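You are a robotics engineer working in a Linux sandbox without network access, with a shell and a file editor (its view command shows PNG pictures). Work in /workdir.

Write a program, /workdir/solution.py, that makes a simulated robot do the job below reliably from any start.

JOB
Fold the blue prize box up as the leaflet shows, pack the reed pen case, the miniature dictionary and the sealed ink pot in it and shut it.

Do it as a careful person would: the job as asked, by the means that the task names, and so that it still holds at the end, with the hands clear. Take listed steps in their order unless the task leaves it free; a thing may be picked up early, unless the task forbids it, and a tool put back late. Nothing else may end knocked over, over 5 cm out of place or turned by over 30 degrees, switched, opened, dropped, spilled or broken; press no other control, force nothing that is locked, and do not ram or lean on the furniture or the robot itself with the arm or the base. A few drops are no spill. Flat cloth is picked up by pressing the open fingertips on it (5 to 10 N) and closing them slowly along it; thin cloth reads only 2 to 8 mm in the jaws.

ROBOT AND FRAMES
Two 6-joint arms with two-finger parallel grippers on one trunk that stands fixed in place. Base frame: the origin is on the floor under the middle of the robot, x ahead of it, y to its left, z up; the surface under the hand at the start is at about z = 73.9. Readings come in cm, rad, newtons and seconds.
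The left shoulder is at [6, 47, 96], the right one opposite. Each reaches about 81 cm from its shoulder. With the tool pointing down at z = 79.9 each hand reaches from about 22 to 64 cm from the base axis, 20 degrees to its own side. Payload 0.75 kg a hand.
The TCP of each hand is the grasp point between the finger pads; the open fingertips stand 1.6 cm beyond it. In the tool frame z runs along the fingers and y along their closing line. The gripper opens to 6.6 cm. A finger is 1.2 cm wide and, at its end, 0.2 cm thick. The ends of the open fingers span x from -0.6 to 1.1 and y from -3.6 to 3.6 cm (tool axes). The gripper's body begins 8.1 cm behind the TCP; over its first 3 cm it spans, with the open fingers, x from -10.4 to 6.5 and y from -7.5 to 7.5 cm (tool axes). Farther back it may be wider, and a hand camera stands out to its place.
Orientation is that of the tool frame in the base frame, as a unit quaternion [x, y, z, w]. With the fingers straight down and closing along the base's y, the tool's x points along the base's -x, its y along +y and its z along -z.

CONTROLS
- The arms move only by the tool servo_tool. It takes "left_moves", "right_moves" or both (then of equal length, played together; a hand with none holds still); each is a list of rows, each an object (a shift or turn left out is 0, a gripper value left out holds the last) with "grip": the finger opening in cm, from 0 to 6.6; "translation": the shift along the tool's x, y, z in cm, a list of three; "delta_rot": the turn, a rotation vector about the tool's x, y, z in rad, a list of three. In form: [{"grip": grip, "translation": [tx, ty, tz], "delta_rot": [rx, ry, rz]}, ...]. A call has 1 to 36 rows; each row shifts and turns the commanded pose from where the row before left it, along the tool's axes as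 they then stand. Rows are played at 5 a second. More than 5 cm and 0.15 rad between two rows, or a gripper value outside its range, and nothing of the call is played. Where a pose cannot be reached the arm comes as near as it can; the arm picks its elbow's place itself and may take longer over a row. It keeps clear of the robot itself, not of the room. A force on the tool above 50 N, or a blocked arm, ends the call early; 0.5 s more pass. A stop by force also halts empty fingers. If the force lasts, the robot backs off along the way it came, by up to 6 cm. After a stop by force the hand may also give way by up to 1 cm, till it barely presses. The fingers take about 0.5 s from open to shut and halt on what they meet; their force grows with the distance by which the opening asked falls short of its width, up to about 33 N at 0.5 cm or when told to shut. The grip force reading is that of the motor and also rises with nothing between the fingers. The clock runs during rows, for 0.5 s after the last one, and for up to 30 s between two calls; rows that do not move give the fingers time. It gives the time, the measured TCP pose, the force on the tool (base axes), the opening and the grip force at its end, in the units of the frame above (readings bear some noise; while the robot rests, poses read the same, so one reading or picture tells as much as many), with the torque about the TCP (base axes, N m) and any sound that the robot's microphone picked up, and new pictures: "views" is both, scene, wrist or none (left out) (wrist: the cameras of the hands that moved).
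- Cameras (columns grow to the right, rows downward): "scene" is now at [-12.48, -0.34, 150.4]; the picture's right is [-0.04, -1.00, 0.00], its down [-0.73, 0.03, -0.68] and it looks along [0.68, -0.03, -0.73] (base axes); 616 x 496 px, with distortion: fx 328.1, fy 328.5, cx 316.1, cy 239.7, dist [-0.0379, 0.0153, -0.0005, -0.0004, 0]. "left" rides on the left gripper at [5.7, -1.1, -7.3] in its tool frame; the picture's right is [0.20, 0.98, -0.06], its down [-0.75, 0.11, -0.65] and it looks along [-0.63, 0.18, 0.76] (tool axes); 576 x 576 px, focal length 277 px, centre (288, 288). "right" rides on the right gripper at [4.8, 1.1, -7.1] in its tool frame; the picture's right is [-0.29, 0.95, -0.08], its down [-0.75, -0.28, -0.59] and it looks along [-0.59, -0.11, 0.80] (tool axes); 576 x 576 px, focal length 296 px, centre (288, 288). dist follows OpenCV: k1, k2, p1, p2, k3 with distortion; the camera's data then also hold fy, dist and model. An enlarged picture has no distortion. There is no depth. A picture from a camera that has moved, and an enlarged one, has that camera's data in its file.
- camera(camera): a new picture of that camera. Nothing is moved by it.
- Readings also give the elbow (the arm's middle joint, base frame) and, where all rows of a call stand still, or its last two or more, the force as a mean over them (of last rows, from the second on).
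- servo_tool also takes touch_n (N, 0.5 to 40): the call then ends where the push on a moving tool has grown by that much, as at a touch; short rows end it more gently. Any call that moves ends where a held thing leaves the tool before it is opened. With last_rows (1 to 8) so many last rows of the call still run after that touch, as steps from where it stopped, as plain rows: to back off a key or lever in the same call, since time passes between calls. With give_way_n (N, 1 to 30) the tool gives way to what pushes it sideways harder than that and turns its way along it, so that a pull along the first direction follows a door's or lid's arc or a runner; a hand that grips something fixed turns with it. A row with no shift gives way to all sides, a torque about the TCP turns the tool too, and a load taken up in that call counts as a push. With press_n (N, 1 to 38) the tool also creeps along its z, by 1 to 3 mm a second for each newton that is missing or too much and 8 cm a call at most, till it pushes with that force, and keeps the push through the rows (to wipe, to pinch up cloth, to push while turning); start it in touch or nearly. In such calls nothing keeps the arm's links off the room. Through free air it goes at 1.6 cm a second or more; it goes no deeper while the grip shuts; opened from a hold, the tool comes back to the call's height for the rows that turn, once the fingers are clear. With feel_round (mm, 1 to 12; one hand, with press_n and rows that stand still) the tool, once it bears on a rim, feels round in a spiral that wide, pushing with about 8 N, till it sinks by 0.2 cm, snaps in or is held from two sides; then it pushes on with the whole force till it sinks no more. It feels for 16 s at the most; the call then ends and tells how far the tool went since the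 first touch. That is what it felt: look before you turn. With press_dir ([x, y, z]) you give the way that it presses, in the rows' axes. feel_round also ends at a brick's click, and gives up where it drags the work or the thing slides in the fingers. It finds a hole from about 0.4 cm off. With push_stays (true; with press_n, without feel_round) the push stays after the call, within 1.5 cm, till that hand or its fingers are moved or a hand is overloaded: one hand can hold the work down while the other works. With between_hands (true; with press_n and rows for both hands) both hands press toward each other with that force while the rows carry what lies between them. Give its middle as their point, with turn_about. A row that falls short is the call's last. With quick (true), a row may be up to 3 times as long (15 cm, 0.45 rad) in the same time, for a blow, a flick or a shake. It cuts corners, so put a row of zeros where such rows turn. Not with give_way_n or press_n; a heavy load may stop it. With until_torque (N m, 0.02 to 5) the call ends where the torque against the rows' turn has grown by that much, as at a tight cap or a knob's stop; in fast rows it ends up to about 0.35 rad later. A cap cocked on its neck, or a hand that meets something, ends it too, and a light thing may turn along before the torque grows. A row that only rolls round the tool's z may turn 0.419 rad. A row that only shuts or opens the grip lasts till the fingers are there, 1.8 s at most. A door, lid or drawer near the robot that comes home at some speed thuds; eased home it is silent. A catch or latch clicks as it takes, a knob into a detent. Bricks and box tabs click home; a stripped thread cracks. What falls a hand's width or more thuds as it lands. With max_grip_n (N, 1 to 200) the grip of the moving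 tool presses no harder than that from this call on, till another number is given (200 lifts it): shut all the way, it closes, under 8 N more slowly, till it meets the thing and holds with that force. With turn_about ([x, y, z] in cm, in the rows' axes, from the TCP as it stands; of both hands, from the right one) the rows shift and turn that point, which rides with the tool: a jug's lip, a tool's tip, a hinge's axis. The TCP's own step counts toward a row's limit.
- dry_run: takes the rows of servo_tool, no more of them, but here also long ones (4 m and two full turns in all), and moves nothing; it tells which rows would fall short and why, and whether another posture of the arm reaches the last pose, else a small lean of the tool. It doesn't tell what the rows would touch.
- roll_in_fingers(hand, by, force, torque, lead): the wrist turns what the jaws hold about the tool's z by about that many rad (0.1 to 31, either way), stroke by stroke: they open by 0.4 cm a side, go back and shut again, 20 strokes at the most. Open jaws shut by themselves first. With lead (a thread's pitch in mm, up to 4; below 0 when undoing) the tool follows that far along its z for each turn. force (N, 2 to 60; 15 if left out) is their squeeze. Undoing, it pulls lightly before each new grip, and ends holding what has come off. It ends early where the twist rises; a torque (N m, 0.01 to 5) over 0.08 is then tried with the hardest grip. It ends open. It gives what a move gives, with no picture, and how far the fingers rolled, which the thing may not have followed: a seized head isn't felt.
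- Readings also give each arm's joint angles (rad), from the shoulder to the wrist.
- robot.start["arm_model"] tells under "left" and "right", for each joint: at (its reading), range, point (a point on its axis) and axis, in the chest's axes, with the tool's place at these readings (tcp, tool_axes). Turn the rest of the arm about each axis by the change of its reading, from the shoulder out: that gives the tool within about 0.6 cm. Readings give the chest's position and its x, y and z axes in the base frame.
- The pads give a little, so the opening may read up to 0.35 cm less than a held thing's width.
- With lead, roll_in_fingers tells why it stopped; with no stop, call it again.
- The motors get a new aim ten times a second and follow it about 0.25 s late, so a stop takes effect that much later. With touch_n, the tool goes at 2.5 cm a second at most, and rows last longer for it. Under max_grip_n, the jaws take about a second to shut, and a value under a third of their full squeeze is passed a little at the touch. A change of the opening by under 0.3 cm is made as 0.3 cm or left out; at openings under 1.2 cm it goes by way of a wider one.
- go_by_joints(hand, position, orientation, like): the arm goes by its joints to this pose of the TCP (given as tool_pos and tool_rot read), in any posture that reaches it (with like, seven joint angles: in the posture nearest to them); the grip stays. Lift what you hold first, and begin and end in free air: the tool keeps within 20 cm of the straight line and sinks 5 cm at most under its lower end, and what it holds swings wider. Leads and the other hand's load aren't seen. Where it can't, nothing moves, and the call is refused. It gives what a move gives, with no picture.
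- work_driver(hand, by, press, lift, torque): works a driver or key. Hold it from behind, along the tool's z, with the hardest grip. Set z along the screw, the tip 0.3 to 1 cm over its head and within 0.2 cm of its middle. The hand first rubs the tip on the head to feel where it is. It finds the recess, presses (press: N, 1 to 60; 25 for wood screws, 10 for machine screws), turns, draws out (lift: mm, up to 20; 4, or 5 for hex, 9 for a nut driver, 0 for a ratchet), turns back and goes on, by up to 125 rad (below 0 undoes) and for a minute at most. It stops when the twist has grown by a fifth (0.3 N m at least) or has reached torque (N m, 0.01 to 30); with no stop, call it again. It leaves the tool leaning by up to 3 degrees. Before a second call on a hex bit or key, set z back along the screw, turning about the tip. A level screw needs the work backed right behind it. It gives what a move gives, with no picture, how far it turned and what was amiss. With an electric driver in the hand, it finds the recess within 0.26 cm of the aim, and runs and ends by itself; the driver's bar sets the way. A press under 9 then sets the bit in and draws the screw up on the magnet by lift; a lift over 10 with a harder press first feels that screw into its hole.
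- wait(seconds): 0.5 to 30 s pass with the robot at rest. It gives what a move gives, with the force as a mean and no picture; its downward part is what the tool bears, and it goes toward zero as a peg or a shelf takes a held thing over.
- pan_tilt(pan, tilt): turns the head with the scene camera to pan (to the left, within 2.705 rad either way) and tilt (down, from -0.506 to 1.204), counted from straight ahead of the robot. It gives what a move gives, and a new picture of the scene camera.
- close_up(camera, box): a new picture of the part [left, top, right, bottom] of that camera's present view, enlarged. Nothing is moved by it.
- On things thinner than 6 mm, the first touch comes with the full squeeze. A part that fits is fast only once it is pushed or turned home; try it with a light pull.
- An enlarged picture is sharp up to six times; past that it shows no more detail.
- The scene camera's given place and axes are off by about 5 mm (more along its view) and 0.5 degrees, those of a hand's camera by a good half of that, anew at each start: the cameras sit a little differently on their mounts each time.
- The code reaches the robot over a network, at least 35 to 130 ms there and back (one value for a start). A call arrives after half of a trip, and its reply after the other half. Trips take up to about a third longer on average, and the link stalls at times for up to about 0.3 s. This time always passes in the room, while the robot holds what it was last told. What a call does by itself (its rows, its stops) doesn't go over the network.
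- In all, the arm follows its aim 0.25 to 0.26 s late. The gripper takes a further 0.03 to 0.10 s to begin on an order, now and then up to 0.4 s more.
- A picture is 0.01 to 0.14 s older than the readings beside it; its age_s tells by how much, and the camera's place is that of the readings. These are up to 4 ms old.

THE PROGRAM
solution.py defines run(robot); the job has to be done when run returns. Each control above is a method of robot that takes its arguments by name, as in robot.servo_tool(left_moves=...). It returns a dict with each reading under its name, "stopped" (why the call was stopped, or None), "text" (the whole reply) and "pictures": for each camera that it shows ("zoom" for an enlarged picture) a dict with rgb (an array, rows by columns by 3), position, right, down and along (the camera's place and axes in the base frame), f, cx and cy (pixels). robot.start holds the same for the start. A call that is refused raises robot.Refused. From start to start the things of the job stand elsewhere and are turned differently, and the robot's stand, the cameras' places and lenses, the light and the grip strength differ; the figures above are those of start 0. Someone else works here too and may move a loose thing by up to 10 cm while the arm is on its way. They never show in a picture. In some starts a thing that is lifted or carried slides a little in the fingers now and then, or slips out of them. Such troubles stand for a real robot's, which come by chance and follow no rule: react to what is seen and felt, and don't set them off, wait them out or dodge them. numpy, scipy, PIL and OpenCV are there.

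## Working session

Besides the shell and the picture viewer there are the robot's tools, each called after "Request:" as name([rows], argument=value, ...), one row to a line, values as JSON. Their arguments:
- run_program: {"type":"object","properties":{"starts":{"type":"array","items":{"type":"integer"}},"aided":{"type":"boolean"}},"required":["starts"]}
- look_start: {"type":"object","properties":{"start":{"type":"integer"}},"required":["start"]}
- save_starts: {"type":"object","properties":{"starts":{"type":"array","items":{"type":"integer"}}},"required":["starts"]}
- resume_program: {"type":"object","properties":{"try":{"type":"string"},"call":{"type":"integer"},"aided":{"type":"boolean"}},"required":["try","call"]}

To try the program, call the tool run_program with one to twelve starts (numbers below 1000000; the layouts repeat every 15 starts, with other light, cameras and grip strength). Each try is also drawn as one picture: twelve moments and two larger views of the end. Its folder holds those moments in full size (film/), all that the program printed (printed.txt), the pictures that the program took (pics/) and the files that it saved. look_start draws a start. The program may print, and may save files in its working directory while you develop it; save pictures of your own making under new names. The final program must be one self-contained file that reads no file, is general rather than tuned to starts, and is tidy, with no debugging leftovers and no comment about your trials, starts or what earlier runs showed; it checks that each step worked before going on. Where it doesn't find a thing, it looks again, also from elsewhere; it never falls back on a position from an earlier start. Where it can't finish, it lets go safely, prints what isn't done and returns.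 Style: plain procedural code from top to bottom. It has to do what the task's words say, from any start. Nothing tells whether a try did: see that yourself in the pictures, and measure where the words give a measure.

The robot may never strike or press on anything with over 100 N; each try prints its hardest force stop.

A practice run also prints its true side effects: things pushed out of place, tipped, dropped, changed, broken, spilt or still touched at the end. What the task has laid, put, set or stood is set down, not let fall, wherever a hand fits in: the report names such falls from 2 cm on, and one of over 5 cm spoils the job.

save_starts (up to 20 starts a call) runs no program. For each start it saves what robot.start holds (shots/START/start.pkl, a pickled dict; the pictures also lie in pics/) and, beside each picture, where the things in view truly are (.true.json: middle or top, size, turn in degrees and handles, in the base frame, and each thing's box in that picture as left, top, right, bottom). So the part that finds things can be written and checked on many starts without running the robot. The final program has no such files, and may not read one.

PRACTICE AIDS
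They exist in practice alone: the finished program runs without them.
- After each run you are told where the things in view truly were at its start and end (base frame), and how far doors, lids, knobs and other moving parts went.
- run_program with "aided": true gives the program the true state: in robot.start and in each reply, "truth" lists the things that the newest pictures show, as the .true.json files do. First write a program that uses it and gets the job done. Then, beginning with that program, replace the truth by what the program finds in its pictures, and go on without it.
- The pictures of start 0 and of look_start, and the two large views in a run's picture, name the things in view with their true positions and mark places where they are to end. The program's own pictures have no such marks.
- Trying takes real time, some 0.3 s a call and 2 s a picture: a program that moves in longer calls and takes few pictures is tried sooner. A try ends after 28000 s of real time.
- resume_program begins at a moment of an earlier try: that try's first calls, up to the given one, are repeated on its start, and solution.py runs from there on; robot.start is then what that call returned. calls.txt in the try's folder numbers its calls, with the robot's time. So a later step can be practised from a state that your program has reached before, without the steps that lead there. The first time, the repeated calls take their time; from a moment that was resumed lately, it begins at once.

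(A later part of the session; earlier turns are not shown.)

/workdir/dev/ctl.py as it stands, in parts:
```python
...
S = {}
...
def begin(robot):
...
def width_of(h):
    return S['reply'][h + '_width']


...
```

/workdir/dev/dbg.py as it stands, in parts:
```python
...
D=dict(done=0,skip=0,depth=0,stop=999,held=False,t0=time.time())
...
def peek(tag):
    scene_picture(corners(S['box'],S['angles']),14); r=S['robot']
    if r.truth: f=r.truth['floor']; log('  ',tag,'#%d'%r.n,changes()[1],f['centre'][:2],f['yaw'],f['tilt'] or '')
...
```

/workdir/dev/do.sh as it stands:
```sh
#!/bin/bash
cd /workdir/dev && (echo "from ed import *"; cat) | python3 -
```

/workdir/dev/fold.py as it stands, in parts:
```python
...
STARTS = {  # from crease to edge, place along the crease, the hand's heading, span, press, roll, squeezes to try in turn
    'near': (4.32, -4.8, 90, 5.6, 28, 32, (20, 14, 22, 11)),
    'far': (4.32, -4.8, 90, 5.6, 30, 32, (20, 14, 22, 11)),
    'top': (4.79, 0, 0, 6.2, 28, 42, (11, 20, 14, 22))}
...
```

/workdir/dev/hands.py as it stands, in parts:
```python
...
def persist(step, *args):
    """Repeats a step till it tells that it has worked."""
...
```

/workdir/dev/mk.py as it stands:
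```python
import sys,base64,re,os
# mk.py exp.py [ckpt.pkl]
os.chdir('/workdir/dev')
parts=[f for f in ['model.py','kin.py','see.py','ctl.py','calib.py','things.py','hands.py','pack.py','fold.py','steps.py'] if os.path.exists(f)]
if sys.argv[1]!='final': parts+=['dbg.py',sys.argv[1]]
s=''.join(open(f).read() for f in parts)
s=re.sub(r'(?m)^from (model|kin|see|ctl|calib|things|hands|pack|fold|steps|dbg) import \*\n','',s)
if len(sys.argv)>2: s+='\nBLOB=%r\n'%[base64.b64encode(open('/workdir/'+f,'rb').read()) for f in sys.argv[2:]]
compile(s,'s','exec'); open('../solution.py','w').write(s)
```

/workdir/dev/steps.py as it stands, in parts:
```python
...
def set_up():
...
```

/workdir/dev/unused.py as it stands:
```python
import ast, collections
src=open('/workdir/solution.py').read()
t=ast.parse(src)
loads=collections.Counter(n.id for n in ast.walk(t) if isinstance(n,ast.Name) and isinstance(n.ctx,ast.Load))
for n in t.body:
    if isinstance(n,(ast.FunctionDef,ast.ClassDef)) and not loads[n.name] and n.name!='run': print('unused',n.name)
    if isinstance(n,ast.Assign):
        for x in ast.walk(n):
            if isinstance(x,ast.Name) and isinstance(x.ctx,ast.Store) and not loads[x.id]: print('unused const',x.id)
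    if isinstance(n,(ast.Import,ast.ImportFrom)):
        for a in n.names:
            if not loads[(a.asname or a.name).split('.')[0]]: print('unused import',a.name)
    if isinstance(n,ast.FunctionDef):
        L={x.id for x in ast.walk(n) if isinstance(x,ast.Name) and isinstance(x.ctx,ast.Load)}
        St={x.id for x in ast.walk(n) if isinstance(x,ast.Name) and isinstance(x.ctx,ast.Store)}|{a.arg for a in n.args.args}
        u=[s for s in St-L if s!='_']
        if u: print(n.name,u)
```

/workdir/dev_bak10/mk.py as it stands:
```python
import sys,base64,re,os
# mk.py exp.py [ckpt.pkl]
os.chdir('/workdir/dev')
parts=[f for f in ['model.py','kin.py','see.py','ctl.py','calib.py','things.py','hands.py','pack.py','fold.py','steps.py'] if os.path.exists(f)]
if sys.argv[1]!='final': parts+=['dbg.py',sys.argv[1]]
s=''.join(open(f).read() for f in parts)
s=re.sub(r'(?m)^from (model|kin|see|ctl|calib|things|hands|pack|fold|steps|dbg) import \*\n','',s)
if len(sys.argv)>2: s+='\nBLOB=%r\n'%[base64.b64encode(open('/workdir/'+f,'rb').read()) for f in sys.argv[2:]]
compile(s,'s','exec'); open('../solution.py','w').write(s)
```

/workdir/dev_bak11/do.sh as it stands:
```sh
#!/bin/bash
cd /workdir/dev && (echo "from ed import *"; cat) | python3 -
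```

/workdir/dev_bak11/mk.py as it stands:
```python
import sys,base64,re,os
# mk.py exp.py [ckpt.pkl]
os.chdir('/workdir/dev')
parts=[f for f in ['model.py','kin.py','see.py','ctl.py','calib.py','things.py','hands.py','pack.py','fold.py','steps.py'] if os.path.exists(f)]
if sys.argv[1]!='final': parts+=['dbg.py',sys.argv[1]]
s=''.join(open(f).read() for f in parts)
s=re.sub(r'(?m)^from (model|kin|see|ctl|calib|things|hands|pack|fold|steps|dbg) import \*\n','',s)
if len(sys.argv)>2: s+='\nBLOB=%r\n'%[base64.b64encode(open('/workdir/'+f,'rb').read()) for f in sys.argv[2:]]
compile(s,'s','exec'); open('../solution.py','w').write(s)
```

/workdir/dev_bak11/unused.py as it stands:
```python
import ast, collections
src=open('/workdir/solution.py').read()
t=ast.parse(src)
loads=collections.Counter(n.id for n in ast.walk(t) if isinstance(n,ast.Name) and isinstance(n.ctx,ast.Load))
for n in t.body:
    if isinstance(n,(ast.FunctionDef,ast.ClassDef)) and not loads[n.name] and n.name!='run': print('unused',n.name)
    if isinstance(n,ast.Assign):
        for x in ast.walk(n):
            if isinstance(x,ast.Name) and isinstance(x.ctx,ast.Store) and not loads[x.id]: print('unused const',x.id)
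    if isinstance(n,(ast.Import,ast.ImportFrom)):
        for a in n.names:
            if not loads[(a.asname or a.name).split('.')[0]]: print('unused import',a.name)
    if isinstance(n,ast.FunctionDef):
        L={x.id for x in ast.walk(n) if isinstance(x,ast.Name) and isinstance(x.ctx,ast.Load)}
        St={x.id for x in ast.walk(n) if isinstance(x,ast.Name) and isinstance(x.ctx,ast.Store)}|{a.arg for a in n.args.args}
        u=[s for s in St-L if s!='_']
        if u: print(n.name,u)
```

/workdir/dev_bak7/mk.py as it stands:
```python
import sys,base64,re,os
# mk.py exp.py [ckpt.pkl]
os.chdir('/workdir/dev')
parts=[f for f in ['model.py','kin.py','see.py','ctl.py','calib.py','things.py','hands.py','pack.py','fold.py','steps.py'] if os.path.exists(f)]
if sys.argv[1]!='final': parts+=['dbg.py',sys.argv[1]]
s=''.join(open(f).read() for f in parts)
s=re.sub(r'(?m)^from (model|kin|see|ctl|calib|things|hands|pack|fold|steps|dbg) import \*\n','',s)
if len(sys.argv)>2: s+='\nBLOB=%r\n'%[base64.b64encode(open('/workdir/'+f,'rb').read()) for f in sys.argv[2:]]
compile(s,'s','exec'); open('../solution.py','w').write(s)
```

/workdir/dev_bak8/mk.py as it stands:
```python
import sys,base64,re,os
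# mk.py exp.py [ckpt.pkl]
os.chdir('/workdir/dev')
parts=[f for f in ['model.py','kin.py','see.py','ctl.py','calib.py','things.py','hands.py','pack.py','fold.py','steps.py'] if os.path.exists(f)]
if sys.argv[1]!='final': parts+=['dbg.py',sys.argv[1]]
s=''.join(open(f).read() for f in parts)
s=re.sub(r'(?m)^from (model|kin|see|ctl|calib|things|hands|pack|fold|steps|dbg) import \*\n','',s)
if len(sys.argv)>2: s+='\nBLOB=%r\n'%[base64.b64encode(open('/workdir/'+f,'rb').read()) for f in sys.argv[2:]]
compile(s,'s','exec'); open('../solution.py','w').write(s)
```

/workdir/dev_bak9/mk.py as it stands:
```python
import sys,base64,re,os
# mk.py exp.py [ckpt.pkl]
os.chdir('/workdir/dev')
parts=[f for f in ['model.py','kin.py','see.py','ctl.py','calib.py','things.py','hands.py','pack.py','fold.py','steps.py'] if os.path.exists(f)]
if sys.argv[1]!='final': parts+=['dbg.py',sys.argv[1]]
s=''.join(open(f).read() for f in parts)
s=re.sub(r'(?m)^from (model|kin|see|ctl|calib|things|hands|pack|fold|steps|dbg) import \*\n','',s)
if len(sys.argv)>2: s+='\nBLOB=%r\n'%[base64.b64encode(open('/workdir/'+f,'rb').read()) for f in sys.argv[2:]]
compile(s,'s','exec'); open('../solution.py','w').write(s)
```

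View /workdir/view/a.png

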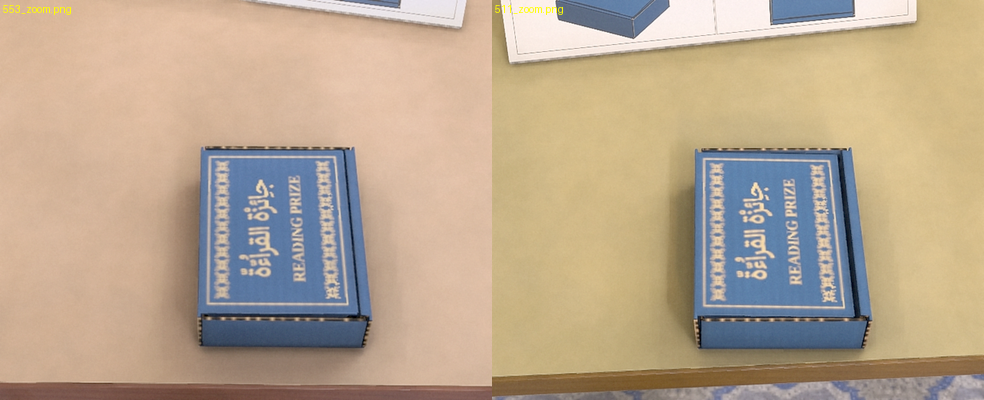

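```bash
cd /workdir
cat > dev/e4.py <<'E'
_w2=work
def run(robot):
    global work
    D.update(rec=False,held=False,maxfail=9)
    begin(robot); set_up()
    v=int(round(robot.start['right_tool_pos'][0]*100)+round(robot.start['pictures']['scene']['f']*10))%2
    STARTS['top']=STARTS['top'][:-1]+(((7,11,20),(13,11,20))[v],); o=[]
    def w(paths,step=2.5,**k):
        if 'max_grip_n' in k:
            if v and S['tries']['top']==1 and o: k['max_grip_n']=min(k['max_grip_n'],6)
            _w2(paths,step,**k); peek('x'); t=S['robot'].truth
            o.append('%g:%.1f/%.0f %.0f+%.0f'%(k['max_grip_n'],width_of('right'),S['reply']['right_grasp_force'],t['top']['now'],t['inner']['now']))
        else: _w2(paths,step,**k)
    work=w
    persist(start_fold,'top'); t=S['robot'].truth
    print(v,' | '.join(o),'=> %.0f+%.0f'%(t['top']['now'],t['inner']['now']))
E
python3 dev/mk.py e4.py
```

```text
(no output)
```

Request:
run_program(starts=[111,112,113,114,115,116,117,119], aided=true)

```text
start 111: the program ran to its end; ended at 174 s after 114 calls; force stops 0; side effects: none; picture: runs/136_start111/film.png
truly, at the start (base frame, cm): blue prize box middle [40.3, -6.4, 74.6], turned 4.0 degrees; reed pen case middle [40.1, 31.8, 75.5], turned 10.0 degrees; blue prize box inside top [40.3, -6.2, 74.7], turned 4.0 degrees; miniature dictionary middle [50.1, -36.1, 75.8], turned -127.0 degrees; sealed ink pot middle [54.5, -25.7, 76.2], turned -128.0 degrees; blue prize box inner wall middle [41.3, -20.1, 74.6], turned to 0.0 degrees (shut 90.0, open 0.0); blue prize box wall top middle [41.1, -17.7, 74.6], turned to -0.0 degrees (shut 90.0, open 0.0); blue prize box front wall middle [40.9, -15.2, 74.6], turned to -0.0 degrees (shut 90.0, open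 0.0); blue prize box left front ear middle [30.2, -16.1, 74.6], turned to -0.0 degrees (shut 90.0, open 0.0); blue prize box right front ear middle [51.7, -14.7, 74.6], turned to -0.0 degrees (shut 90.0, open 0.0); blue prize box left side middle [29.6, -7.1, 74.6], turned to 0.0 degrees (shut 90.0, open 0.0); blue prize box left back ear middle [29.0, 1.6, 74.6], turned to 0.0 degrees (shut 90.0, open 0.0); blue prize box left lid wing middle [29.4, 10.3, 74.6], turned to 0.0 degrees (shut 90.0, open 0.0); blue prize box right side middle [51.1, -5.7, 74.6], turned to 0.0 degrees (shut 90.0, open 0.0); blue prize box back wall middle [39.7, 2.4, 74.6], turned to -0.0 degrees (shut 90.0, open 0.0); blue prize box lid middle [39.2, 10.7, 74.6], turned to -0.0 degrees (shut 90.0, open 0.0)
truly, at the end (base frame, cm): blue prize box middle [39.3, -8.3, 74.6], turned 0.0 degrees; reed pen case middle [40.1, 31.8, 75.5], turned 10.0 degrees; blue prize box inside top [39.3, -8.1, 74.7], turned 0.0 degrees; miniature dictionary middle [50.1, -36.1, 75.8], turned -127.0 degrees; sealed ink pot middle [41.6, -41.1, 76.2], turned 180.0 degrees; blue prize box inner wall middle [39.3, -22.0, 75.3], turned to -0.9 degrees (shut 90.0, open 0.0); blue prize box wall top middle [39.3, -19.6, 74.7], turned to 15.5 degrees (shut 90.0, open 0.0); blue prize box front wall middle [39.3, -17.1, 74.6], turned to -0.0 degrees (shut 90.0, open 0.0); blue prize box left front ear middle [28.5, -17.4, 74.6], turned to 0.0 degrees (shut 90.0, open 0.0); blue prize box right front ear middle [50.1, -17.3, 74.6], turned to 0.0 degrees (shut 90.0, open 0.0); blue prize box left side middle [28.5, -8.3, 74.6], turned to 0.0 degrees (shut 90.0, open 0.0); blue prize box right side middle [50.1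, -8.3, 74.6], turned to 0.0 degrees (shut 90.0, open 0.0); blue prize box back wall middle [39.3, 0.5, 74.6], turned to -0.0 degrees (shut 90.0, open 0.0); blue prize box left back ear middle [28.5, 0.4, 74.6], turned to 0.0 degrees (shut 90.0, open 0.0); blue prize box right back ear middle [50.1, 0.5, 74.6], turned to 0.0 degrees (shut 90.0, open 0.0); blue prize box lid flap middle [39.3, 16.7, 74.6], turned to 0.0 degrees (shut 90.0, open 0.0)
truly, parts that move: blue prize box inner wall turns from 90 (shut) to 0 (open) degrees: 0 at the start, -0.9 to 14.7 on the way, -0.9 at the end; blue prize box wall top turns from 90 (shut) to 0 (open) degrees: -0 at the start, -0 to 39.8 on the way, 15.5 at the end; blue prize box front wall turns from 90 (shut) to 0 (open) degrees: -0 at the start, -0.1 to -0 on the way, -0 at the end; blue prize box left front ear turns from 90 (shut) to 0 (open) degrees: -0 at the start, -0 to -0 on the way, 0 at the end; blue prize box right front ear turns from 90 (shut) to 0 (open) degrees: -0 at the start, -0 to -0 on the way, 0 at the end; blue prize box left side turns from 90 (shut) to 0 (open) degrees: 0 at the start, 0 to 0 on the way, 0 at the end; blue prize box left back ear turns from 90 (shut) to 0 (open) degrees: 0 at the start, 0 to 0 on the way, 0 at the end; blue prize box left lid wing turns from 90 (shut) to 0 (open) degrees: 0 at the start, 0 to 0 on the way, 0 at the end
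1 13:5.7/12 2+1 | 6:5.6/5 9+8 | 6:5.6/6 13+12 | 6:5.5/3 18+15 | 6:5.2/5 40+15 => 16+-1

start 112: the program ran to its end; ended at 182 s after 120 calls; force stops 0; side effects: none; picture: runs/136_start112/film.png
truly, at the start (base frame, cm): blue prize box middle [44.2, -18.8, 75.0], turned 4.0 degrees; reed pen case middle [47.4, 19.0, 75.9], turned 10.0 degrees; blue prize box inside top [44.2, -18.6, 75.1], turned 4.0 degrees; miniature dictionary middle [53.6, -39.7, 76.2], turned -66.0 degrees; sealed ink pot middle [45.1, -41.8, 76.5], turned -88.0 degrees; blue prize box left lid wing middle [33.3, -2.0, 75.0], turned to 0.0 degrees (shut 90.0, open 0.0); blue prize box left back ear middle [32.9, -10.7, 75.0], turned to 0.0 degrees (shut 90.0, open 0.0); blue prize box lid middle [43.1, -1.7, 75.0], turned to -0.0 degrees (shut 90.0, open 0.0); blue prize box lid flap middle [42.6, 6.2, 75.0], turned to 0.0 degrees (shut 90.0, open 0.0); blue prize box back wall middle [43.6, -9.9, 75.0], turned to -0.0 degrees (shut 90.0, open 0.0); blue prize box inner wall middle [45.1, -32.5, 75.0], turned to 0.0 degrees (shut 90.0, open 0.0); blue prize box left side middle [33.4, -19.5, 75.0], turned to 0.0 degrees (shut 90.0, open 0.0); blue prize box left front ear middle [34.0, -28.5, 75.0], turned to -0.0 degrees (shut 90.0, open 0.0); blue prize box wall top middle [45.0, -30.0, 75.0], turned to -0.0 degrees (shut 90.0, open 0.0); blue prize box front wall middle [44.8, -27.6, 75.0], turned to -0.0 degrees (shut 90.0, open 0.0); blue prize box right lid wing middle [52.9, -0.8, 75.0], turned to 0.0 degrees (shut 90.0, open 0.0)
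truly, at the end (base frame, cm): blue prize box middle [40.1, -8.1, 75.0], turned 3.0 degrees; reed pen case middle [47.3, 30.8, 75.9], turned 1.0 degrees; blue prize box inside top [40.1, -7.9, 75.2], turned 3.0 degrees; miniature dictionary middle [53.6, -39.7, 76.2], turned -66.0 degrees; sealed ink pot middle [45.1, -41.8, 76.5], turned -88.0 degrees; blue prize box inner wall middle [40.8, -21.8, 75.7], turned to 7.5 degrees (shut 90.0, open 0.0); blue prize box wall top middle [40.7, -19.4, 75.1], turned to 9.1 degrees (shut 90.0, open 0.0); blue prize box front wall middle [40.5, -16.9, 75.0], turned to -0.0 degrees (shut 90.0, open 0.0); blue prize box left front ear middle [29.8, -17.6, 75.0], turned to 0.0 degrees (shut 90.0, open 0.0); blue prize box right front ear middle [51.3, -16.6, 75.0], turned to 0.0 degrees (shut 90.0, open 0.0); blue prize box left side middle [29.3, -8.6, 75.0], turned to 0.0 degrees (shut 90.0, open 0.0); blue prize box right side middle [50.9, -7.6, 75.0], turned to 0.0 degrees (shut 90.0, open 0.0); blue prize box back wall middle [39.7, 0.7, 75.0], turned to -0.0 degrees (shut 90.0, open 0.0); blue prize box left back ear middle [28.9, 0.1, 75.0], turned to 0.0 degrees (shut 90.0, open 0.0); blue prize box right back ear middle [50.5, 1.1, 75.0], turned to 0.0 degrees (shut 90.0, open 0.0); blue prize box lid flap middle [38.9, 16.8, 75.0], turned to -0.0 degrees (shut 90.0, open 0.0)
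truly, parts that move: blue prize box left lid wing turns from 90 (shut) to 0 (open) degrees: 0 at the start, 0 to 0 on the way, 0 at the end; blue prize box left back ear turns from 90 (shut) to 0 (open) degrees: 0 at the start, 0 to 0 on the way, 0 at the end; blue prize box lid turns from 90 (shut) to 0 (open) degrees: -0 at the start, -0 to -0 on the way, 0 at the end; blue prize box lid flap turns from 90 (shut) to 0 (open) degrees: 0 at the start, 0 to 0 on the way, -0 at the end; blue prize box back wall turns from 90 (shut) to 0 (open) degrees: -0 at the start, -0 to -0 on the way, -0 at the end; blue prize box inner wall turns from 90 (shut) to 0 (open) degrees: 0 at the start, 0 to 26.5 on the way, 7.5 at the end; blue prize box left side turns from 90 (shut) to 0 (open) degrees: 0 at the start, 0 to 0 on the way, 0 at the end; blue prize box left front ear turns from 90 (shut) to 0 (open) degrees: -0 at the start, -0 to -0 on the way, 0 at the end
0 7:5.6/8 2+1 | 7:5.6/6 8+8 | 7:5.5/4 12+12 | 7:5.4/7 17+16 | 7:5.1/4 29+26 => 9+8

start 113: the program ran to its end; ended at 212 s after 133 calls; force stops 0; side effects: none; picture: runs/136_start113/film.png
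truly, at the start (base frame, cm): blue prize box middle [47.6, -10.0, 73.1], turned 17.0 degrees; reed pen case middle [47.5, 34.0, 74.1], turned -17.0 degrees; blue prize box inside top [47.5, -9.8, 73.3], turned 17.0 degrees; miniature dictionary middle [66.7, -18.4, 74.4], turned -54.0 degrees; sealed ink pot middle [54.6, -28.8, 74.6], turned -79.0 degrees; blue prize box lid flap middle [40.5, 14.0, 73.1], turned to 0.0 degrees (shut 90.0, open 0.0); blue prize box left front ear middle [39.8, -21.7, 73.1], turned to -0.0 degrees (shut 90.0, open 0.0); blue prize box left lid wing middle [33.2, 3.9, 73.1], turned to 0.0 degrees (shut 90.0, open 0.0); blue prize box lid middle [42.7, 6.4, 73.1], turned to -0.0 degrees (shut 90.0, open 0.0); blue prize box left side middle [37.2, -13.1, 73.1], turned to 0.0 degrees (shut 90.0, open 0.0); blue prize box front wall middle [50.1, -18.4, 73.1], turned to -0.0 degrees (shut 90.0, open 0.0); blue prize box wall top middle [50.8, -20.8, 73.1], turned to -0.0 degrees (shut 90.0, open 0.0); blue prize box inner wall middle [51.5, -23.2, 73.1], turned to 0.0 degrees (shut 90.0, open 0.0); blue prize box left back ear middle [34.7, -4.6, 73.1], turned to 0.0 degrees (shut 90.0, open 0.0); blue prize box right lid wing middle [52.0, 9.5, 73.1], turned to 0.0 degrees (shut 90.0, open 0.0); blue prize box back wall middle [45.1, -1.5, 73.1], turned to -0.0 degrees (shut 90.0, open 0.0)
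truly, at the end (base frame, cm): blue prize box middle [41.0, -8.4, 73.2], turned 2.0 degrees; reed pen case middle [47.5, 34.0, 74.1], turned -17.0 degrees; blue prize box inside top [41.0, -8.2, 73.3], turned 2.0 degrees; miniature dictionary middle [51.7, -36.8, 74.4], turned -90.0 degrees; sealed ink pot middle [41.9, -37.4, 74.6], turned -90.0 degrees; blue prize box inner wall middle [41.4, -22.0, 73.9], turned to -0.9 degrees (shut 90.0, open 0.0); blue prize box wall top middle [41.3, -19.7, 73.3], turned to 16.3 degrees (shut 90.0, open 0.0); blue prize box front wall middle [41.2, -17.2, 73.2], turned to -0.0 degrees (shut 90.0, open 0.0); blue prize box left front ear middle [30.5, -17.7, 73.2], turned to 0.2 degrees (shut 90.0, open 0.0); blue prize box right front ear middle [52.0, -17.1, 73.2], turned to 0.1 degrees (shut 90.0, open 0.0); blue prize box left side middle [30.2, -8.7, 73.2], turned to 0.0 degrees (shut 90.0, open 0.0); blue prize box right side middle [51.8, -8.0, 73.2], turned to 0.0 degrees (shut 90.0, open 0.0); blue prize box back wall middle [40.7, 0.5, 73.2], turned to -0.0 degrees (shut 90.0, open 0.0); blue prize box left back ear middle [29.9, 0.1, 73.2], turned to 0.0 degrees (shut 90.0, open 0.0); blue prize box right back ear middle [51.5, 0.7, 73.2], turned to 0.0 degrees (shut 90.0, open 0.0); blue prize box lid flap middle [40.2, 16.6, 73.1], turned to 0.0 degrees (shut 90.0, open 0.0)
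truly, parts that move: blue prize box lid flap turns from 90 (shut) to 0 (open) degrees: 0 at the start, 0 to 0 on the way, 0 at the end; blue prize box left front ear turns from 90 (shut) to 0 (open) degrees: -0 at the start, -0 to 0.2 on the way, 0.2 at the end; blue prize box left lid wing turns from 90 (shut) to 0 (open) degrees: 0 at the start, 0 to 0 on the way, 0 at the end; blue prize box lid turns from 90 (shut) to 0 (open) degrees: -0 at the start, -0 to -0 on the way, 0 at the end; blue prize box left side turns from 90 (shut) to 0 (open) degrees: 0 at the start, 0 to 0 on the way, 0 at the end; blue prize box front wall turns from 90 (shut) to 0 (open) degrees: -0 at the start, -0.1 to -0 on the way, -0 at the end; blue prize box wall top turns from 90 (shut) to 0 (open) degrees: -0 at the start, -0 to 42.4 on the way, 16.3 at the end; blue prize box inner wall turns from 90 (shut) to 0 (open) degrees: 0 at the start, -0.9 to 14.7 on the way, -0.9 at the end
1 13:6.1/11 2+1 | 6:6.0/5 9+8 | 6:5.9/5 13+12 | 6:5.8/5 20+15 | 6:5.4/4 42+15 => 16+-1

start 114: the program ran to its end; ended at 175 s after 116 calls; force stops 0; side effects: none; picture: runs/136_start114/film.png
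truly, at the start (base frame, cm): blue prize box middle [49.0, -7.7, 74.9], turned 4.0 degrees; reed pen case middle [56.9, 27.8, 75.9], turned -32.0 degrees; blue prize box inside top [48.9, -7.5, 75.1], turned 4.0 degrees; miniature dictionary middle [56.7, -33.8, 76.1], turned -91.0 degrees; sealed ink pot middle [30.9, -35.5, 76.4], turned -85.0 degrees; blue prize box inner wall middle [50.0, -21.4, 74.9], turned to 0.0 degrees (shut 90.0, open 0.0); blue prize box left front ear middle [38.8, -17.5, 74.9], turned to -0.0 degrees (shut 90.0, open 0.0); blue prize box wall top middle [49.8, -19.0, 74.9], turned to -0.0 degrees (shut 90.0, open 0.0); blue prize box front wall middle [49.6, -16.5, 74.9], turned to -0.0 degrees (shut 90.0, open 0.0); blue prize box left back ear middle [37.5, 0.2, 74.9], turned to 0.0 degrees (shut 90.0, open 0.0); blue prize box left lid wing middle [37.9, 8.9, 74.9], turned to 0.0 degrees (shut 90.0, open 0.0); blue prize box left side middle [38.2, -8.5, 74.9], turned to 0.0 degrees (shut 90.0, open 0.0); blue prize box right front ear middle [60.4, -15.9, 74.9], turned to -0.0 degrees (shut 90.0, open 0.0); blue prize box lid middle [47.7, 9.4, 74.9], turned to -0.0 degrees (shut 90.0, open 0.0); blue prize box back wall middle [48.3, 1.1, 74.9], turned to -0.0 degrees (shut 90.0, open 0.0); blue prize box right side middle [59.7, -6.9, 74.9], turned to 0.0 degrees (shut 90.0, open 0.0)
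truly, at the end (base frame, cm): blue prize box middle [40.8, -8.7, 74.9], turned 2.0 degrees; reed pen case middle [56.9, 27.8, 75.9], turned -32.0 degrees; blue prize box inside top [40.8, -8.5, 75.1], turned 2.0 degrees; miniature dictionary middle [56.7, -33.8, 76.1], turned -91.0 degrees; sealed ink pot middle [30.9, -35.5, 76.4], turned -85.0 degrees; blue prize box inner wall middle [41.2, -22.3, 75.9], turned to 18.4 degrees (shut 90.0, open 0.0); blue prize box wall top middle [41.1, -20.0, 75.0], turned to 5.7 degrees (shut 90.0, open 0.0); blue prize box front wall middle [41.1, -17.5, 74.9], turned to 0.0 degrees (shut 90.0, open 0.0); blue prize box left front ear middle [30.3, -18.0, 74.9], turned to 0.0 degrees (shut 90.0, open 0.0); blue prize box right front ear middle [51.9, -17.4, 74.9], turned to 0.0 degrees (shut 90.0, open 0.0); blue prize box left side middle [30.0, -9.0, 74.9], turned to 0.0 degrees (shut 90.0, open 0.0); blue prize box right side middle [51.6, -8.4, 74.9], turned to 0.0 degrees (shut 90.0, open 0.0); blue prize box back wall middle [40.6, 0.1, 74.9], turned to -0.0 degrees (shut 90.0, open 0.0); blue prize box left back ear middle [29.8, -0.3, 74.9], turned to 0.0 degrees (shut 90.0, open 0.0); blue prize box right back ear middle [51.4, 0.3, 74.9], turned to 0.0 degrees (shut 90.0, open 0.0); blue prize box lid flap middle [40.1, 16.3, 74.9], turned to -0.0 degrees (shut 90.0, open 0.0)
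truly, parts that move: blue prize box inner wall turns from 90 (shut) to 0 (open) degrees: 0 at the start, 0 to 44.7 on the way, 18.4 at the end; blue prize box left front ear turns from 90 (shut) to 0 (open) degrees: -0 at the start, -0 to -0 on the way, 0 at the end; blue prize box wall top turns from 90 (shut) to 0 (open) degrees: -0 at the start, -0 to 18.3 on the way, 5.7 at the end; blue prize box front wall turns from 90 (shut) to 0 (open) degrees: -0 at the start, -0.1 to -0 on the way, 0 at the end; blue prize box left back ear turns from 90 (shut) to 0 (open) degrees: 0 at the start, 0 to 0 on the way, 0 at the end; blue prize box left lid wing turns from 90 (shut) to 0 (open) degrees: 0 at the start, 0 to 0 on the way, 0 at the end; blue prize box left side turns from 90 (shut) to 0 (open) degrees: 0 at the start, 0 to 0 on the way, 0 at the end; blue prize box right front ear turns from 90 (shut) to 0 (open) degrees: -0 at the start, -0 to -0 on the way, 0 at the end
failed slide_box  51
0 7:5.7/6 2+1 | 7:5.6/6 9+8 | 7:5.5/6 13+12 | 7:5.5/6 18+15 | 7:5.0/5 15+45 => 6+18

start 115: the program ran to its end; ended at 203 s after 133 calls; force stops 0; side effects: none; picture: runs/136_start115/film.png
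truly, at the start (base frame, cm): blue prize box middle [42.3, -16.5, 74.7], turned -9.0 degrees; reed pen case middle [52.0, 20.1, 75.7], turned -10.0 degrees; blue prize box inside top [42.3, -16.4, 74.9], turned -9.0 degrees; miniature dictionary middle [60.5, -35.7, 75.9], turned -59.0 degrees; sealed ink pot middle [34.9, -35.3, 76.2], turned -122.0 degrees; blue prize box left lid wing middle [35.3, 2.2, 74.7], turned to 0.0 degrees (shut 90.0, open 0.0); blue prize box left back ear middle [33.0, -6.2, 74.7], turned to 0.0 degrees (shut 90.0, open 0.0); blue prize box lid middle [44.9, 0.4, 74.7], turned to -0.0 degrees (shut 90.0, open 0.0); blue prize box lid flap middle [46.2, 8.2, 74.7], turned to 0.0 degrees (shut 90.0, open 0.0); blue prize box back wall middle [43.7, -7.8, 74.7], turned to -0.0 degrees (shut 90.0, open 0.0); blue prize box left front ear middle [30.2, -23.8, 74.7], turned to -0.0 degrees (shut 90.0, open 0.0); blue prize box inner wall middle [40.2, -30.1, 74.7], turned to 0.0 degrees (shut 90.0, open 0.0); blue prize box wall top middle [40.6, -27.7, 74.7], turned to -0.0 degrees (shut 90.0, open 0.0); blue prize box left side middle [31.6, -14.9, 74.7], turned to 0.0 degrees (shut 90.0, open 0.0); blue prize box front wall middle [40.9, -25.2, 74.7], turned to -0.0 degrees (shut 90.0, open 0.0); blue prize box right lid wing middle [54.7, -0.8, 74.7], turned to 0.0 degrees (shut 90.0, open 0.0)
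truly, at the end (base frame, cm): blue prize box middle [39.8, -8.8, 74.8], turned 2.0 degrees; reed pen case middle [51.8, 30.9, 75.7], turned 0.0 degrees; blue prize box inside top [39.8, -8.6, 74.9], turned 2.0 degrees; miniature dictionary middle [60.5, -35.7, 75.9], turned -59.0 degrees; sealed ink pot middle [41.3, -39.7, 76.2], turned -179.0 degrees; blue prize box inner wall middle [40.3, -22.4, 75.5], turned to 1.2 degrees (shut 90.0, open 0.0); blue prize box wall top middle [40.2, -20.0, 74.8], turned to 14.8 degrees (shut 90.0, open 0.0); blue prize box front wall middle [40.1, -17.6, 74.8], turned to -0.0 degrees (shut 90.0, open 0.0); blue prize box left front ear middle [29.4, -18.2, 74.8], turned to 0.1 degrees (shut 90.0, open 0.0); blue prize box right front ear middle [50.9, -17.3, 74.8], turned to 0.1 degrees (shut 90.0, open 0.0); blue prize box left side middle [29.0, -9.2, 74.8], turned to 0.0 degrees (shut 90.0, open 0.0); blue prize box right side middle [50.6, -8.3, 74.8], turned to 0.0 degrees (shut 90.0, open 0.0); blue prize box back wall middle [39.4, 0.1, 74.7], turned to 0.0 degrees (shut 90.0, open 0.0); blue prize box left back ear middle [28.6, -0.5, 74.8], turned to 0.0 degrees (shut 90.0, open 0.0); blue prize box right back ear middle [50.2, 0.5, 74.8], turned to 0.0 degrees (shut 90.0, open 0.0); blue prize box lid flap middle [38.7, 16.2, 74.7], turned to -0.0 degrees (shut 90.0, open 0.0)
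truly, parts that move: blue prize box left lid wing turns from 90 (shut) to 0 (open) degrees: 0 at the start, 0 to 0 on the way, 0 at the end; blue prize box left back ear turns from 90 (shut) to 0 (open) degrees: 0 at the start, 0 to 0 on the way, 0 at the end; blue prize box lid turns from 90 (shut) to 0 (open) degrees: -0 at the start, -0 to -0 on the way, 0 at the end; blue prize box lid flap turns from 90 (shut) to 0 (open) degrees: 0 at the start, 0 to 0 on the way, -0 at the end; blue prize box back wall turns from 90 (shut) to 0 (open) degrees: -0 at the start, -0 to -0 on the way, 0 at the end; blue prize box left front ear turns from 90 (shut) to 0 (open) degrees: -0 at the start, -0 to 0.1 on the way, 0.1 at the end; blue prize box inner wall turns from 90 (shut) to 0 (open) degrees: 0 at the start, 0 to 16.1 on the way, 1.2 at the end; blue prize box wall top turns from 90 (shut) to 0 (open) degrees: -0 at the start, -0 to 39.6 on the way, 14.8 at the end
1 13:5.9/13 2+1 | 6:5.8/5 9+8 | 6:5.8/4 12+12 | 6:5.6/5 18+15 | 6:5.3/7 40+16 => 15+1

start 116: the program ran to its end; ended at 158 s after 108 calls; force stops 0; side effects: none; picture: runs/136_start116/film.png
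truly, at the start (base frame, cm): blue prize box middle [39.3, -10.8, 73.3], turned -1.0 degrees; reed pen case middle [55.5, 33.7, 74.2], turned -16.0 degrees; blue prize box inside top [39.3, -10.7, 73.4], turned -1.0 degrees; miniature dictionary middle [52.6, -32.3, 74.4], turned -119.0 degrees; sealed ink pot middle [35.8, -39.3, 74.7], turned -78.0 degrees; blue prize box lid middle [39.6, 6.3, 73.3], turned to -0.0 degrees (shut 90.0, open 0.0); blue prize box back wall middle [39.5, -2.0, 73.3], turned to -0.0 degrees (shut 90.0, open 0.0); blue prize box left lid wing middle [29.8, 6.7, 73.3], turned to 0.0 degrees (shut 90.0, open 0.0); blue prize box left back ear middle [28.7, -1.9, 73.3], turned to 0.0 degrees (shut 90.0, open 0.0); blue prize box lid flap middle [39.8, 14.1, 73.3], turned to 0.0 degrees (shut 90.0, open 0.0); blue prize box right lid wing middle [49.4, 6.4, 73.3], turned to 0.0 degrees (shut 90.0, open 0.0); blue prize box right back ear middle [50.3, -2.3, 73.3], turned to 0.0 degrees (shut 90.0, open 0.0); blue prize box left side middle [28.5, -10.6, 73.3], turned to 0.0 degrees (shut 90.0, open 0.0); blue prize box inner wall middle [39.0, -24.6, 73.3], turned to 0.0 degrees (shut 90.0, open 0.0); blue prize box wall top middle [39.1, -22.2, 73.3], turned to -0.0 degrees (shut 90.0, open 0.0); blue prize box right side middle [50.1, -11.0, 73.3], turned to 0.0 degrees (shut 90.0, open 0.0)
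truly, at the end (base frame, cm): blue prize box middle [39.3, -10.8, 73.3], turned -1.0 degrees; reed pen case middle [55.5, 33.7, 74.2], turned -16.0 degrees; blue prize box inside top [39.3, -10.7, 73.4], turned -1.0 degrees; miniature dictionary middle [51.4, -37.1, 74.4], turned -91.0 degrees; sealed ink pot middle [35.8, -39.3, 74.7], turned -78.0 degrees; blue prize box inner wall middle [39.0, -24.5, 74.1], turned to -1.2 degrees (shut 90.0, open 0.0); blue prize box wall top middle [39.1, -22.1, 73.4], turned to 17.5 degrees (shut 90.0, open 0.0); blue prize box front wall middle [39.1, -19.7, 73.3], turned to -0.0 degrees (shut 90.0, open 0.0); blue prize box left front ear middle [28.3, -19.6, 73.3], turned to 0.0 degrees (shut 90.0, open 0.0); blue prize box right front ear middle [49.9, -20.1, 73.3], turned to 0.0 degrees (shut 90.0, open 0.0); blue prize box left side middle [28.5, -10.6, 73.3], turned to 0.0 degrees (shut 90.0, open 0.0); blue prize box right side middle [50.1, -11.0, 73.3], turned to 0.0 degrees (shut 90.0, open 0.0); blue prize box back wall middle [39.5, -2.0, 73.3], turned to -0.0 degrees (shut 90.0, open 0.0); blue prize box left back ear middle [28.7, -1.9, 73.3], turned to 0.0 degrees (shut 90.0, open 0.0); blue prize box right back ear middle [50.3, -2.3, 73.3], turned to 0.0 degrees (shut 90.0, open 0.0); blue prize box lid middle [39.6, 6.3, 73.3], turned to 0.0 degrees (shut 90.0, open 0.0)
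truly, parts that move: blue prize box lid turns from 90 (shut) to 0 (open) degrees: -0 at the start, -0 to -0 on the way, 0 at the end; blue prize box back wall turns from 90 (shut) to 0 (open) degrees: -0 at the start, -0 to -0 on the way, -0 at the end; blue prize box left lid wing turns from 90 (shut) to 0 (open) degrees: 0 at the start, 0 to 0 on the way, 0 at the end; blue prize box left back ear turns from 90 (shut) to 0 (open) degrees: 0 at the start, 0 to 0 on the way, 0 at the end; blue prize box lid flap turns from 90 (shut) to 0 (open) degrees: 0 at the start, 0 to 0 on the way, 0 at the end; blue prize box right lid wing turns from 90 (shut) to 0 (open) degrees: 0 at the start, 0 to 0 on the way, 0 at the end; blue prize box right back ear turns from 90 (shut) to 0 (open) degrees: 0 at the start, 0 to 0 on the way, 0 at the end; blue prize box left side turns from 90 (shut) to 0 (open) degrees: 0 at the start, 0 to 0 on the way, 0 at the end
1 13:6.1/11 2+1 | 6:6.0/4 9+8 | 6:5.9/5 14+13 | 6:5.8/5 20+15 | 6:5.4/5 44+15 => 18+-1

start 117: the program ran to its end; ended at 208 s after 128 calls; force stops 0; side effects: none; picture: runs/136_start117/film.png
truly, at the start (base frame, cm): blue prize box middle [43.8, -19.6, 74.0], turned -2.0 degrees; reed pen case middle [56.4, 27.9, 74.9], turned -46.0 degrees; blue prize box inside top [43.8, -19.5, 74.1], turned -2.0 degrees; miniature dictionary middle [46.6, -39.7, 75.0], turned -80.0 degrees; sealed ink pot middle [36.0, -38.6, 75.4], turned -124.0 degrees; blue prize box inner wall middle [43.2, -33.4, 74.0], turned to 0.0 degrees (shut 90.0, open 0.0); blue prize box wall top middle [43.3, -30.9, 74.0], turned to -0.0 degrees (shut 90.0, open 0.0); blue prize box front wall middle [43.4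, -28.4, 74.0], turned to -0.0 degrees (shut 90.0, open 0.0); blue prize box left front ear middle [32.6, -28.2, 74.0], turned to -0.0 degrees (shut 90.0, open 0.0); blue prize box left lid wing middle [34.7, -1.8, 74.0], turned to 0.0 degrees (shut 90.0, open 0.0); blue prize box right front ear middle [54.2, -29.1, 74.0], turned to -0.0 degrees (shut 90.0, open 0.0); blue prize box left back ear middle [33.4, -10.4, 74.0], turned to 0.0 degrees (shut 90.0, open 0.0); blue prize box lid middle [44.5, -2.5, 74.0], turned to -0.0 degrees (shut 90.0, open 0.0); blue prize box left side middle [33.0, -19.2, 74.0], turned to 0.0 degrees (shut 90.0, open 0.0); blue prize box lid flap middle [44.8, 5.3, 74.0], turned to 0.0 degrees (shut 90.0, open 0.0); blue prize box right side middle [54.6, -20.1, 74.0], turned to 0.0 degrees (shut 90.0, open 0.0)
truly, at the end (base frame, cm): blue prize box middle [39.6, -8.6, 74.0], turned 2.0 degrees; reed pen case middle [56.4, 27.9, 74.9], turned -46.0 degrees; blue prize box inside top [39.6, -8.5, 74.1], turned 2.0 degrees; miniature dictionary middle [46.8, -43.6, 75.0], turned -89.0 degrees; sealed ink pot middle [36.7, -42.2, 75.4], turned -175.0 degrees; blue prize box inner wall middle [40.2, -22.3, 74.7], turned to -1.0 degrees (shut 90.0, open 0.0); blue prize box wall top middle [40.1, -19.9, 74.1], turned to 15.3 degrees (shut 90.0, open 0.0); blue prize box front wall middle [40.0, -17.4, 74.0], turned to -0.0 degrees (shut 90.0, open 0.0); blue prize box left front ear middle [29.2, -18.1, 74.0], turned to 0.0 degrees (shut 90.0, open 0.0); blue prize box right front ear middle [50.8, -17.2, 74.0], turned to 0.0 degrees (shut 90.0, open 0.0); blue prize box left side middle [28.8, -9.1, 74.0], turned to 0.0 degrees (shut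 90.0, open 0.0); blue prize box right side middle [50.4, -8.2, 74.0], turned to 0.0 degrees (shut 90.0, open 0.0); blue prize box back wall middle [39.2, 0.2, 74.0], turned to -0.0 degrees (shut 90.0, open 0.0); blue prize box left back ear middle [28.5, -0.3, 74.0], turned to 0.0 degrees (shut 90.0, open 0.0); blue prize box right back ear middle [50.0, 0.6, 74.0], turned to 0.0 degrees (shut 90.0, open 0.0); leaflet middle [71.4, -18.8, 87.1], turned -94.0 degrees
truly, parts that move: blue prize box inner wall turns from 90 (shut) to 0 (open) degrees: 0 at the start, -1 to 14.8 on the way, -1 at the end; blue prize box wall top turns from 90 (shut) to 0 (open) degrees: -0 at the start, -0 to 39.9 on the way, 15.3 at the end; blue prize box front wall turns from 90 (shut) to 0 (open) degrees: -0 at the start, -0.1 to -0 on the way, -0 at the end; blue prize box left front ear turns from 90 (shut) to 0 (open) degrees: -0 at the start, -0 to -0 on the way, 0 at the end; blue prize box left lid wing turns from 90 (shut) to 0 (open) degrees: 0 at the start, 0 to 0 on the way, 0 at the end; blue prize box right front ear turns from 90 (shut) to 0 (open) degrees: -0 at the start, -0 to -0 on the way, 0 at the end; blue prize box left back ear turns from 90 (shut) to 0 (open) degrees: 0 at the start, 0 to 0 on the way, 0 at the end; blue prize box lid turns from 90 (shut) to 0 (open) degrees: -0 at the start, -0 to -0 on the way, 0 at the end
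1 13:5.7/12 2+1 | 6:5.6/5 9+8 | 6:5.6/6 12+12 | 6:5.5/6 18+15 | 6:5.2/4 40+15 => 15+-1

start 119: the program ran to its end; ended at 219 s after 141 calls; force stops 0; side effects: none; picture: runs/136_start119/film.png
truly, at the start (base frame, cm): blue prize box middle [45.2, 6.4, 73.2], turned 16.0 degrees; reed pen case middle [38.4, 48.3, 74.2], turned -32.0 degrees; blue prize box inside top [45.2, 6.5, 73.4], turned 16.0 degrees; miniature dictionary middle [61.3, -4.9, 74.4], turned -68.0 degrees; sealed ink pot middle [40.0, -21.0, 74.9], turned -70.0 degrees; blue prize box left front ear middle [37.3, -5.3, 73.2], turned to -0.0 degrees (shut 90.0, open 0.0); blue prize box lid middle [40.5, 22.8, 73.2], turned to -0.0 degrees (shut 90.0, open 0.0); blue prize box left lid wing middle [31.0, 20.4, 73.2], turned to 0.0 degrees (shut 90.0, open 0.0); blue prize box back wall middle [42.8, 14.9, 73.2], turned to -0.0 degrees (shut 90.0, open 0.0); blue prize box left back ear middle [32.4, 11.8, 73.2], turned to 0.0 degrees (shut 90.0, open 0.0); blue prize box left side middle [34.8, 3.4, 73.2], turned to 0.0 degrees (shut 90.0, open 0.0); blue prize box lid flap middle [38.4, 30.4, 73.2], turned to 0.0 degrees (shut 90.0, open 0.0); blue prize box front wall middle [47.6, -2.1, 73.2], turned to -0.0 degrees (shut 90.0, open 0.0); blue prize box wall top middle [48.3, -4.5, 73.2], turned to -0.0 degrees (shut 90.0, open 0.0); blue prize box right lid wing middle [49.9, 25.8, 73.2], turned to 0.0 degrees (shut 90.0, open 0.0); blue prize box inner wall middle [49.0, -6.9, 73.2], turned to 0.0 degrees (shut 90.0, open 0.0)
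truly, at the end (base frame, cm): blue prize box middle [39.4, -7.8, 73.3], turned 1.0 degrees; reed pen case middle [38.4, 48.3, 74.2], turned -32.0 degrees; blue prize box inside top [39.4, -7.7, 73.4], turned 1.0 degrees; miniature dictionary middle [50.8, -35.8, 74.4], turned -91.0 degrees; sealed ink pot middle [41.8, -37.2, 74.9], turned -92.0 degrees; blue prize box inner wall middle [39.6, -21.5, 74.1], turned to 18.2 degrees (shut 90.0, open 0.0); blue prize box wall top middle [39.6, -19.2, 73.3], turned to 3.7 degrees (shut 90.0, open 0.0); blue prize box front wall middle [39.6, -16.7, 73.3], turned to -0.0 degrees (shut 90.0, open 0.0); blue prize box left front ear middle [28.8, -17.0, 73.3], turned to 0.0 degrees (shut 90.0, open 0.0); blue prize box right front ear middle [50.4, -16.7, 73.3], turned to 0.0 degrees (shut 90.0, open 0.0); blue prize box left side middle [28.6, -8.0, 73.3], turned to 0.0 degrees (shut 90.0, open 0.0); blue prize box right side middle [50.2, -7.7, 73.3], turned to 0.0 degrees (shut 90.0, open 0.0); wooden spindle middle [41.8, -60.8, 81.9], turned -71.0 degrees; blue prize box back wall middle [39.3, 1.0, 73.3], turned to 0.0 degrees (shut 90.0, open 0.0); blue prize box left back ear middle [28.5, 0.7, 73.3], turned to 0.0 degrees (shut 90.0, open 0.0); blue prize box right back ear middle [50.1, 1.1, 73.3], turned to 0.0 degrees (shut 90.0, open 0.0)
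truly, parts that move: blue prize box left front ear turns from 90 (shut) to 0 (open) degrees: -0 at the start, -0 to -0 on the way, 0 at the end; blue prize box lid turns from 90 (shut) to 0 (open) degrees: -0 at the start, -0 to 0.1 on the way, 0 at the end; blue prize box left lid wing turns from 90 (shut) to 0 (open) degrees: 0 at the start, 0 to 0 on the way, 0 at the end; blue prize box back wall turns from 90 (shut) to 0 (open) degrees: -0 at the start, -0.1 to -0 on the way, 0 at the end; blue prize box left back ear turns from 90 (shut) to 0 (open) degrees: 0 at the start, 0 to 0 on the way, 0 at the end; blue prize box left side turns from 90 (shut) to 0 (open) degrees: 0 at the start, 0 to 0 on the way, 0 at the end; blue prize box lid flap turns from 90 (shut) to 0 (open) degrees: 0 at the start, 0 to 0.5 on the way, 0.5 at the end; blue prize box front wall turns from 90 (shut) to 0 (open) degrees: -0 at the start, -0.1 to -0 on the way, -0 at the end
0 7:5.8/6 1+0 | 7:5.7/8 8+8 | 7:5.6/6 12+12 | 7:5.6/4 17+15 | 7:5.1/6 14+45 => 4+18
```

```bash
cd /workdir && dev/do.sh <<'E'
sub('fold',"42, (11, 20, 14, 22))}","42, (5, 6, 20, 14, 22))}")
sub('fold',"1.5, 2)]}, max_grip_n=squeeze)","1.5, 2)]}, max_grip_n=max(squeeze, 12))")
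sub('fold',"""    On slippery card the first slides on till the crease's groove catches it; there it bears a harder squeeze.\"\"\"""","""    On slippery card the first slides on till the crease's groove catches it; there it bears a harder squeeze.
    Of the front wall's two creases, a light squeeze breaks the one that the wall is rolled about.\"\"\"""")
E
rm -rf dev_bak12; cp -r dev dev_bak12; python3 dev/mk.py final; python3 dev/unused.py; grep -n "open(\|truth\|pickle" solution.py; wc solution.py; awk 'length>140' solution.py | wc -l
```

```text
 1818 10885 80726 solution.py
7
```

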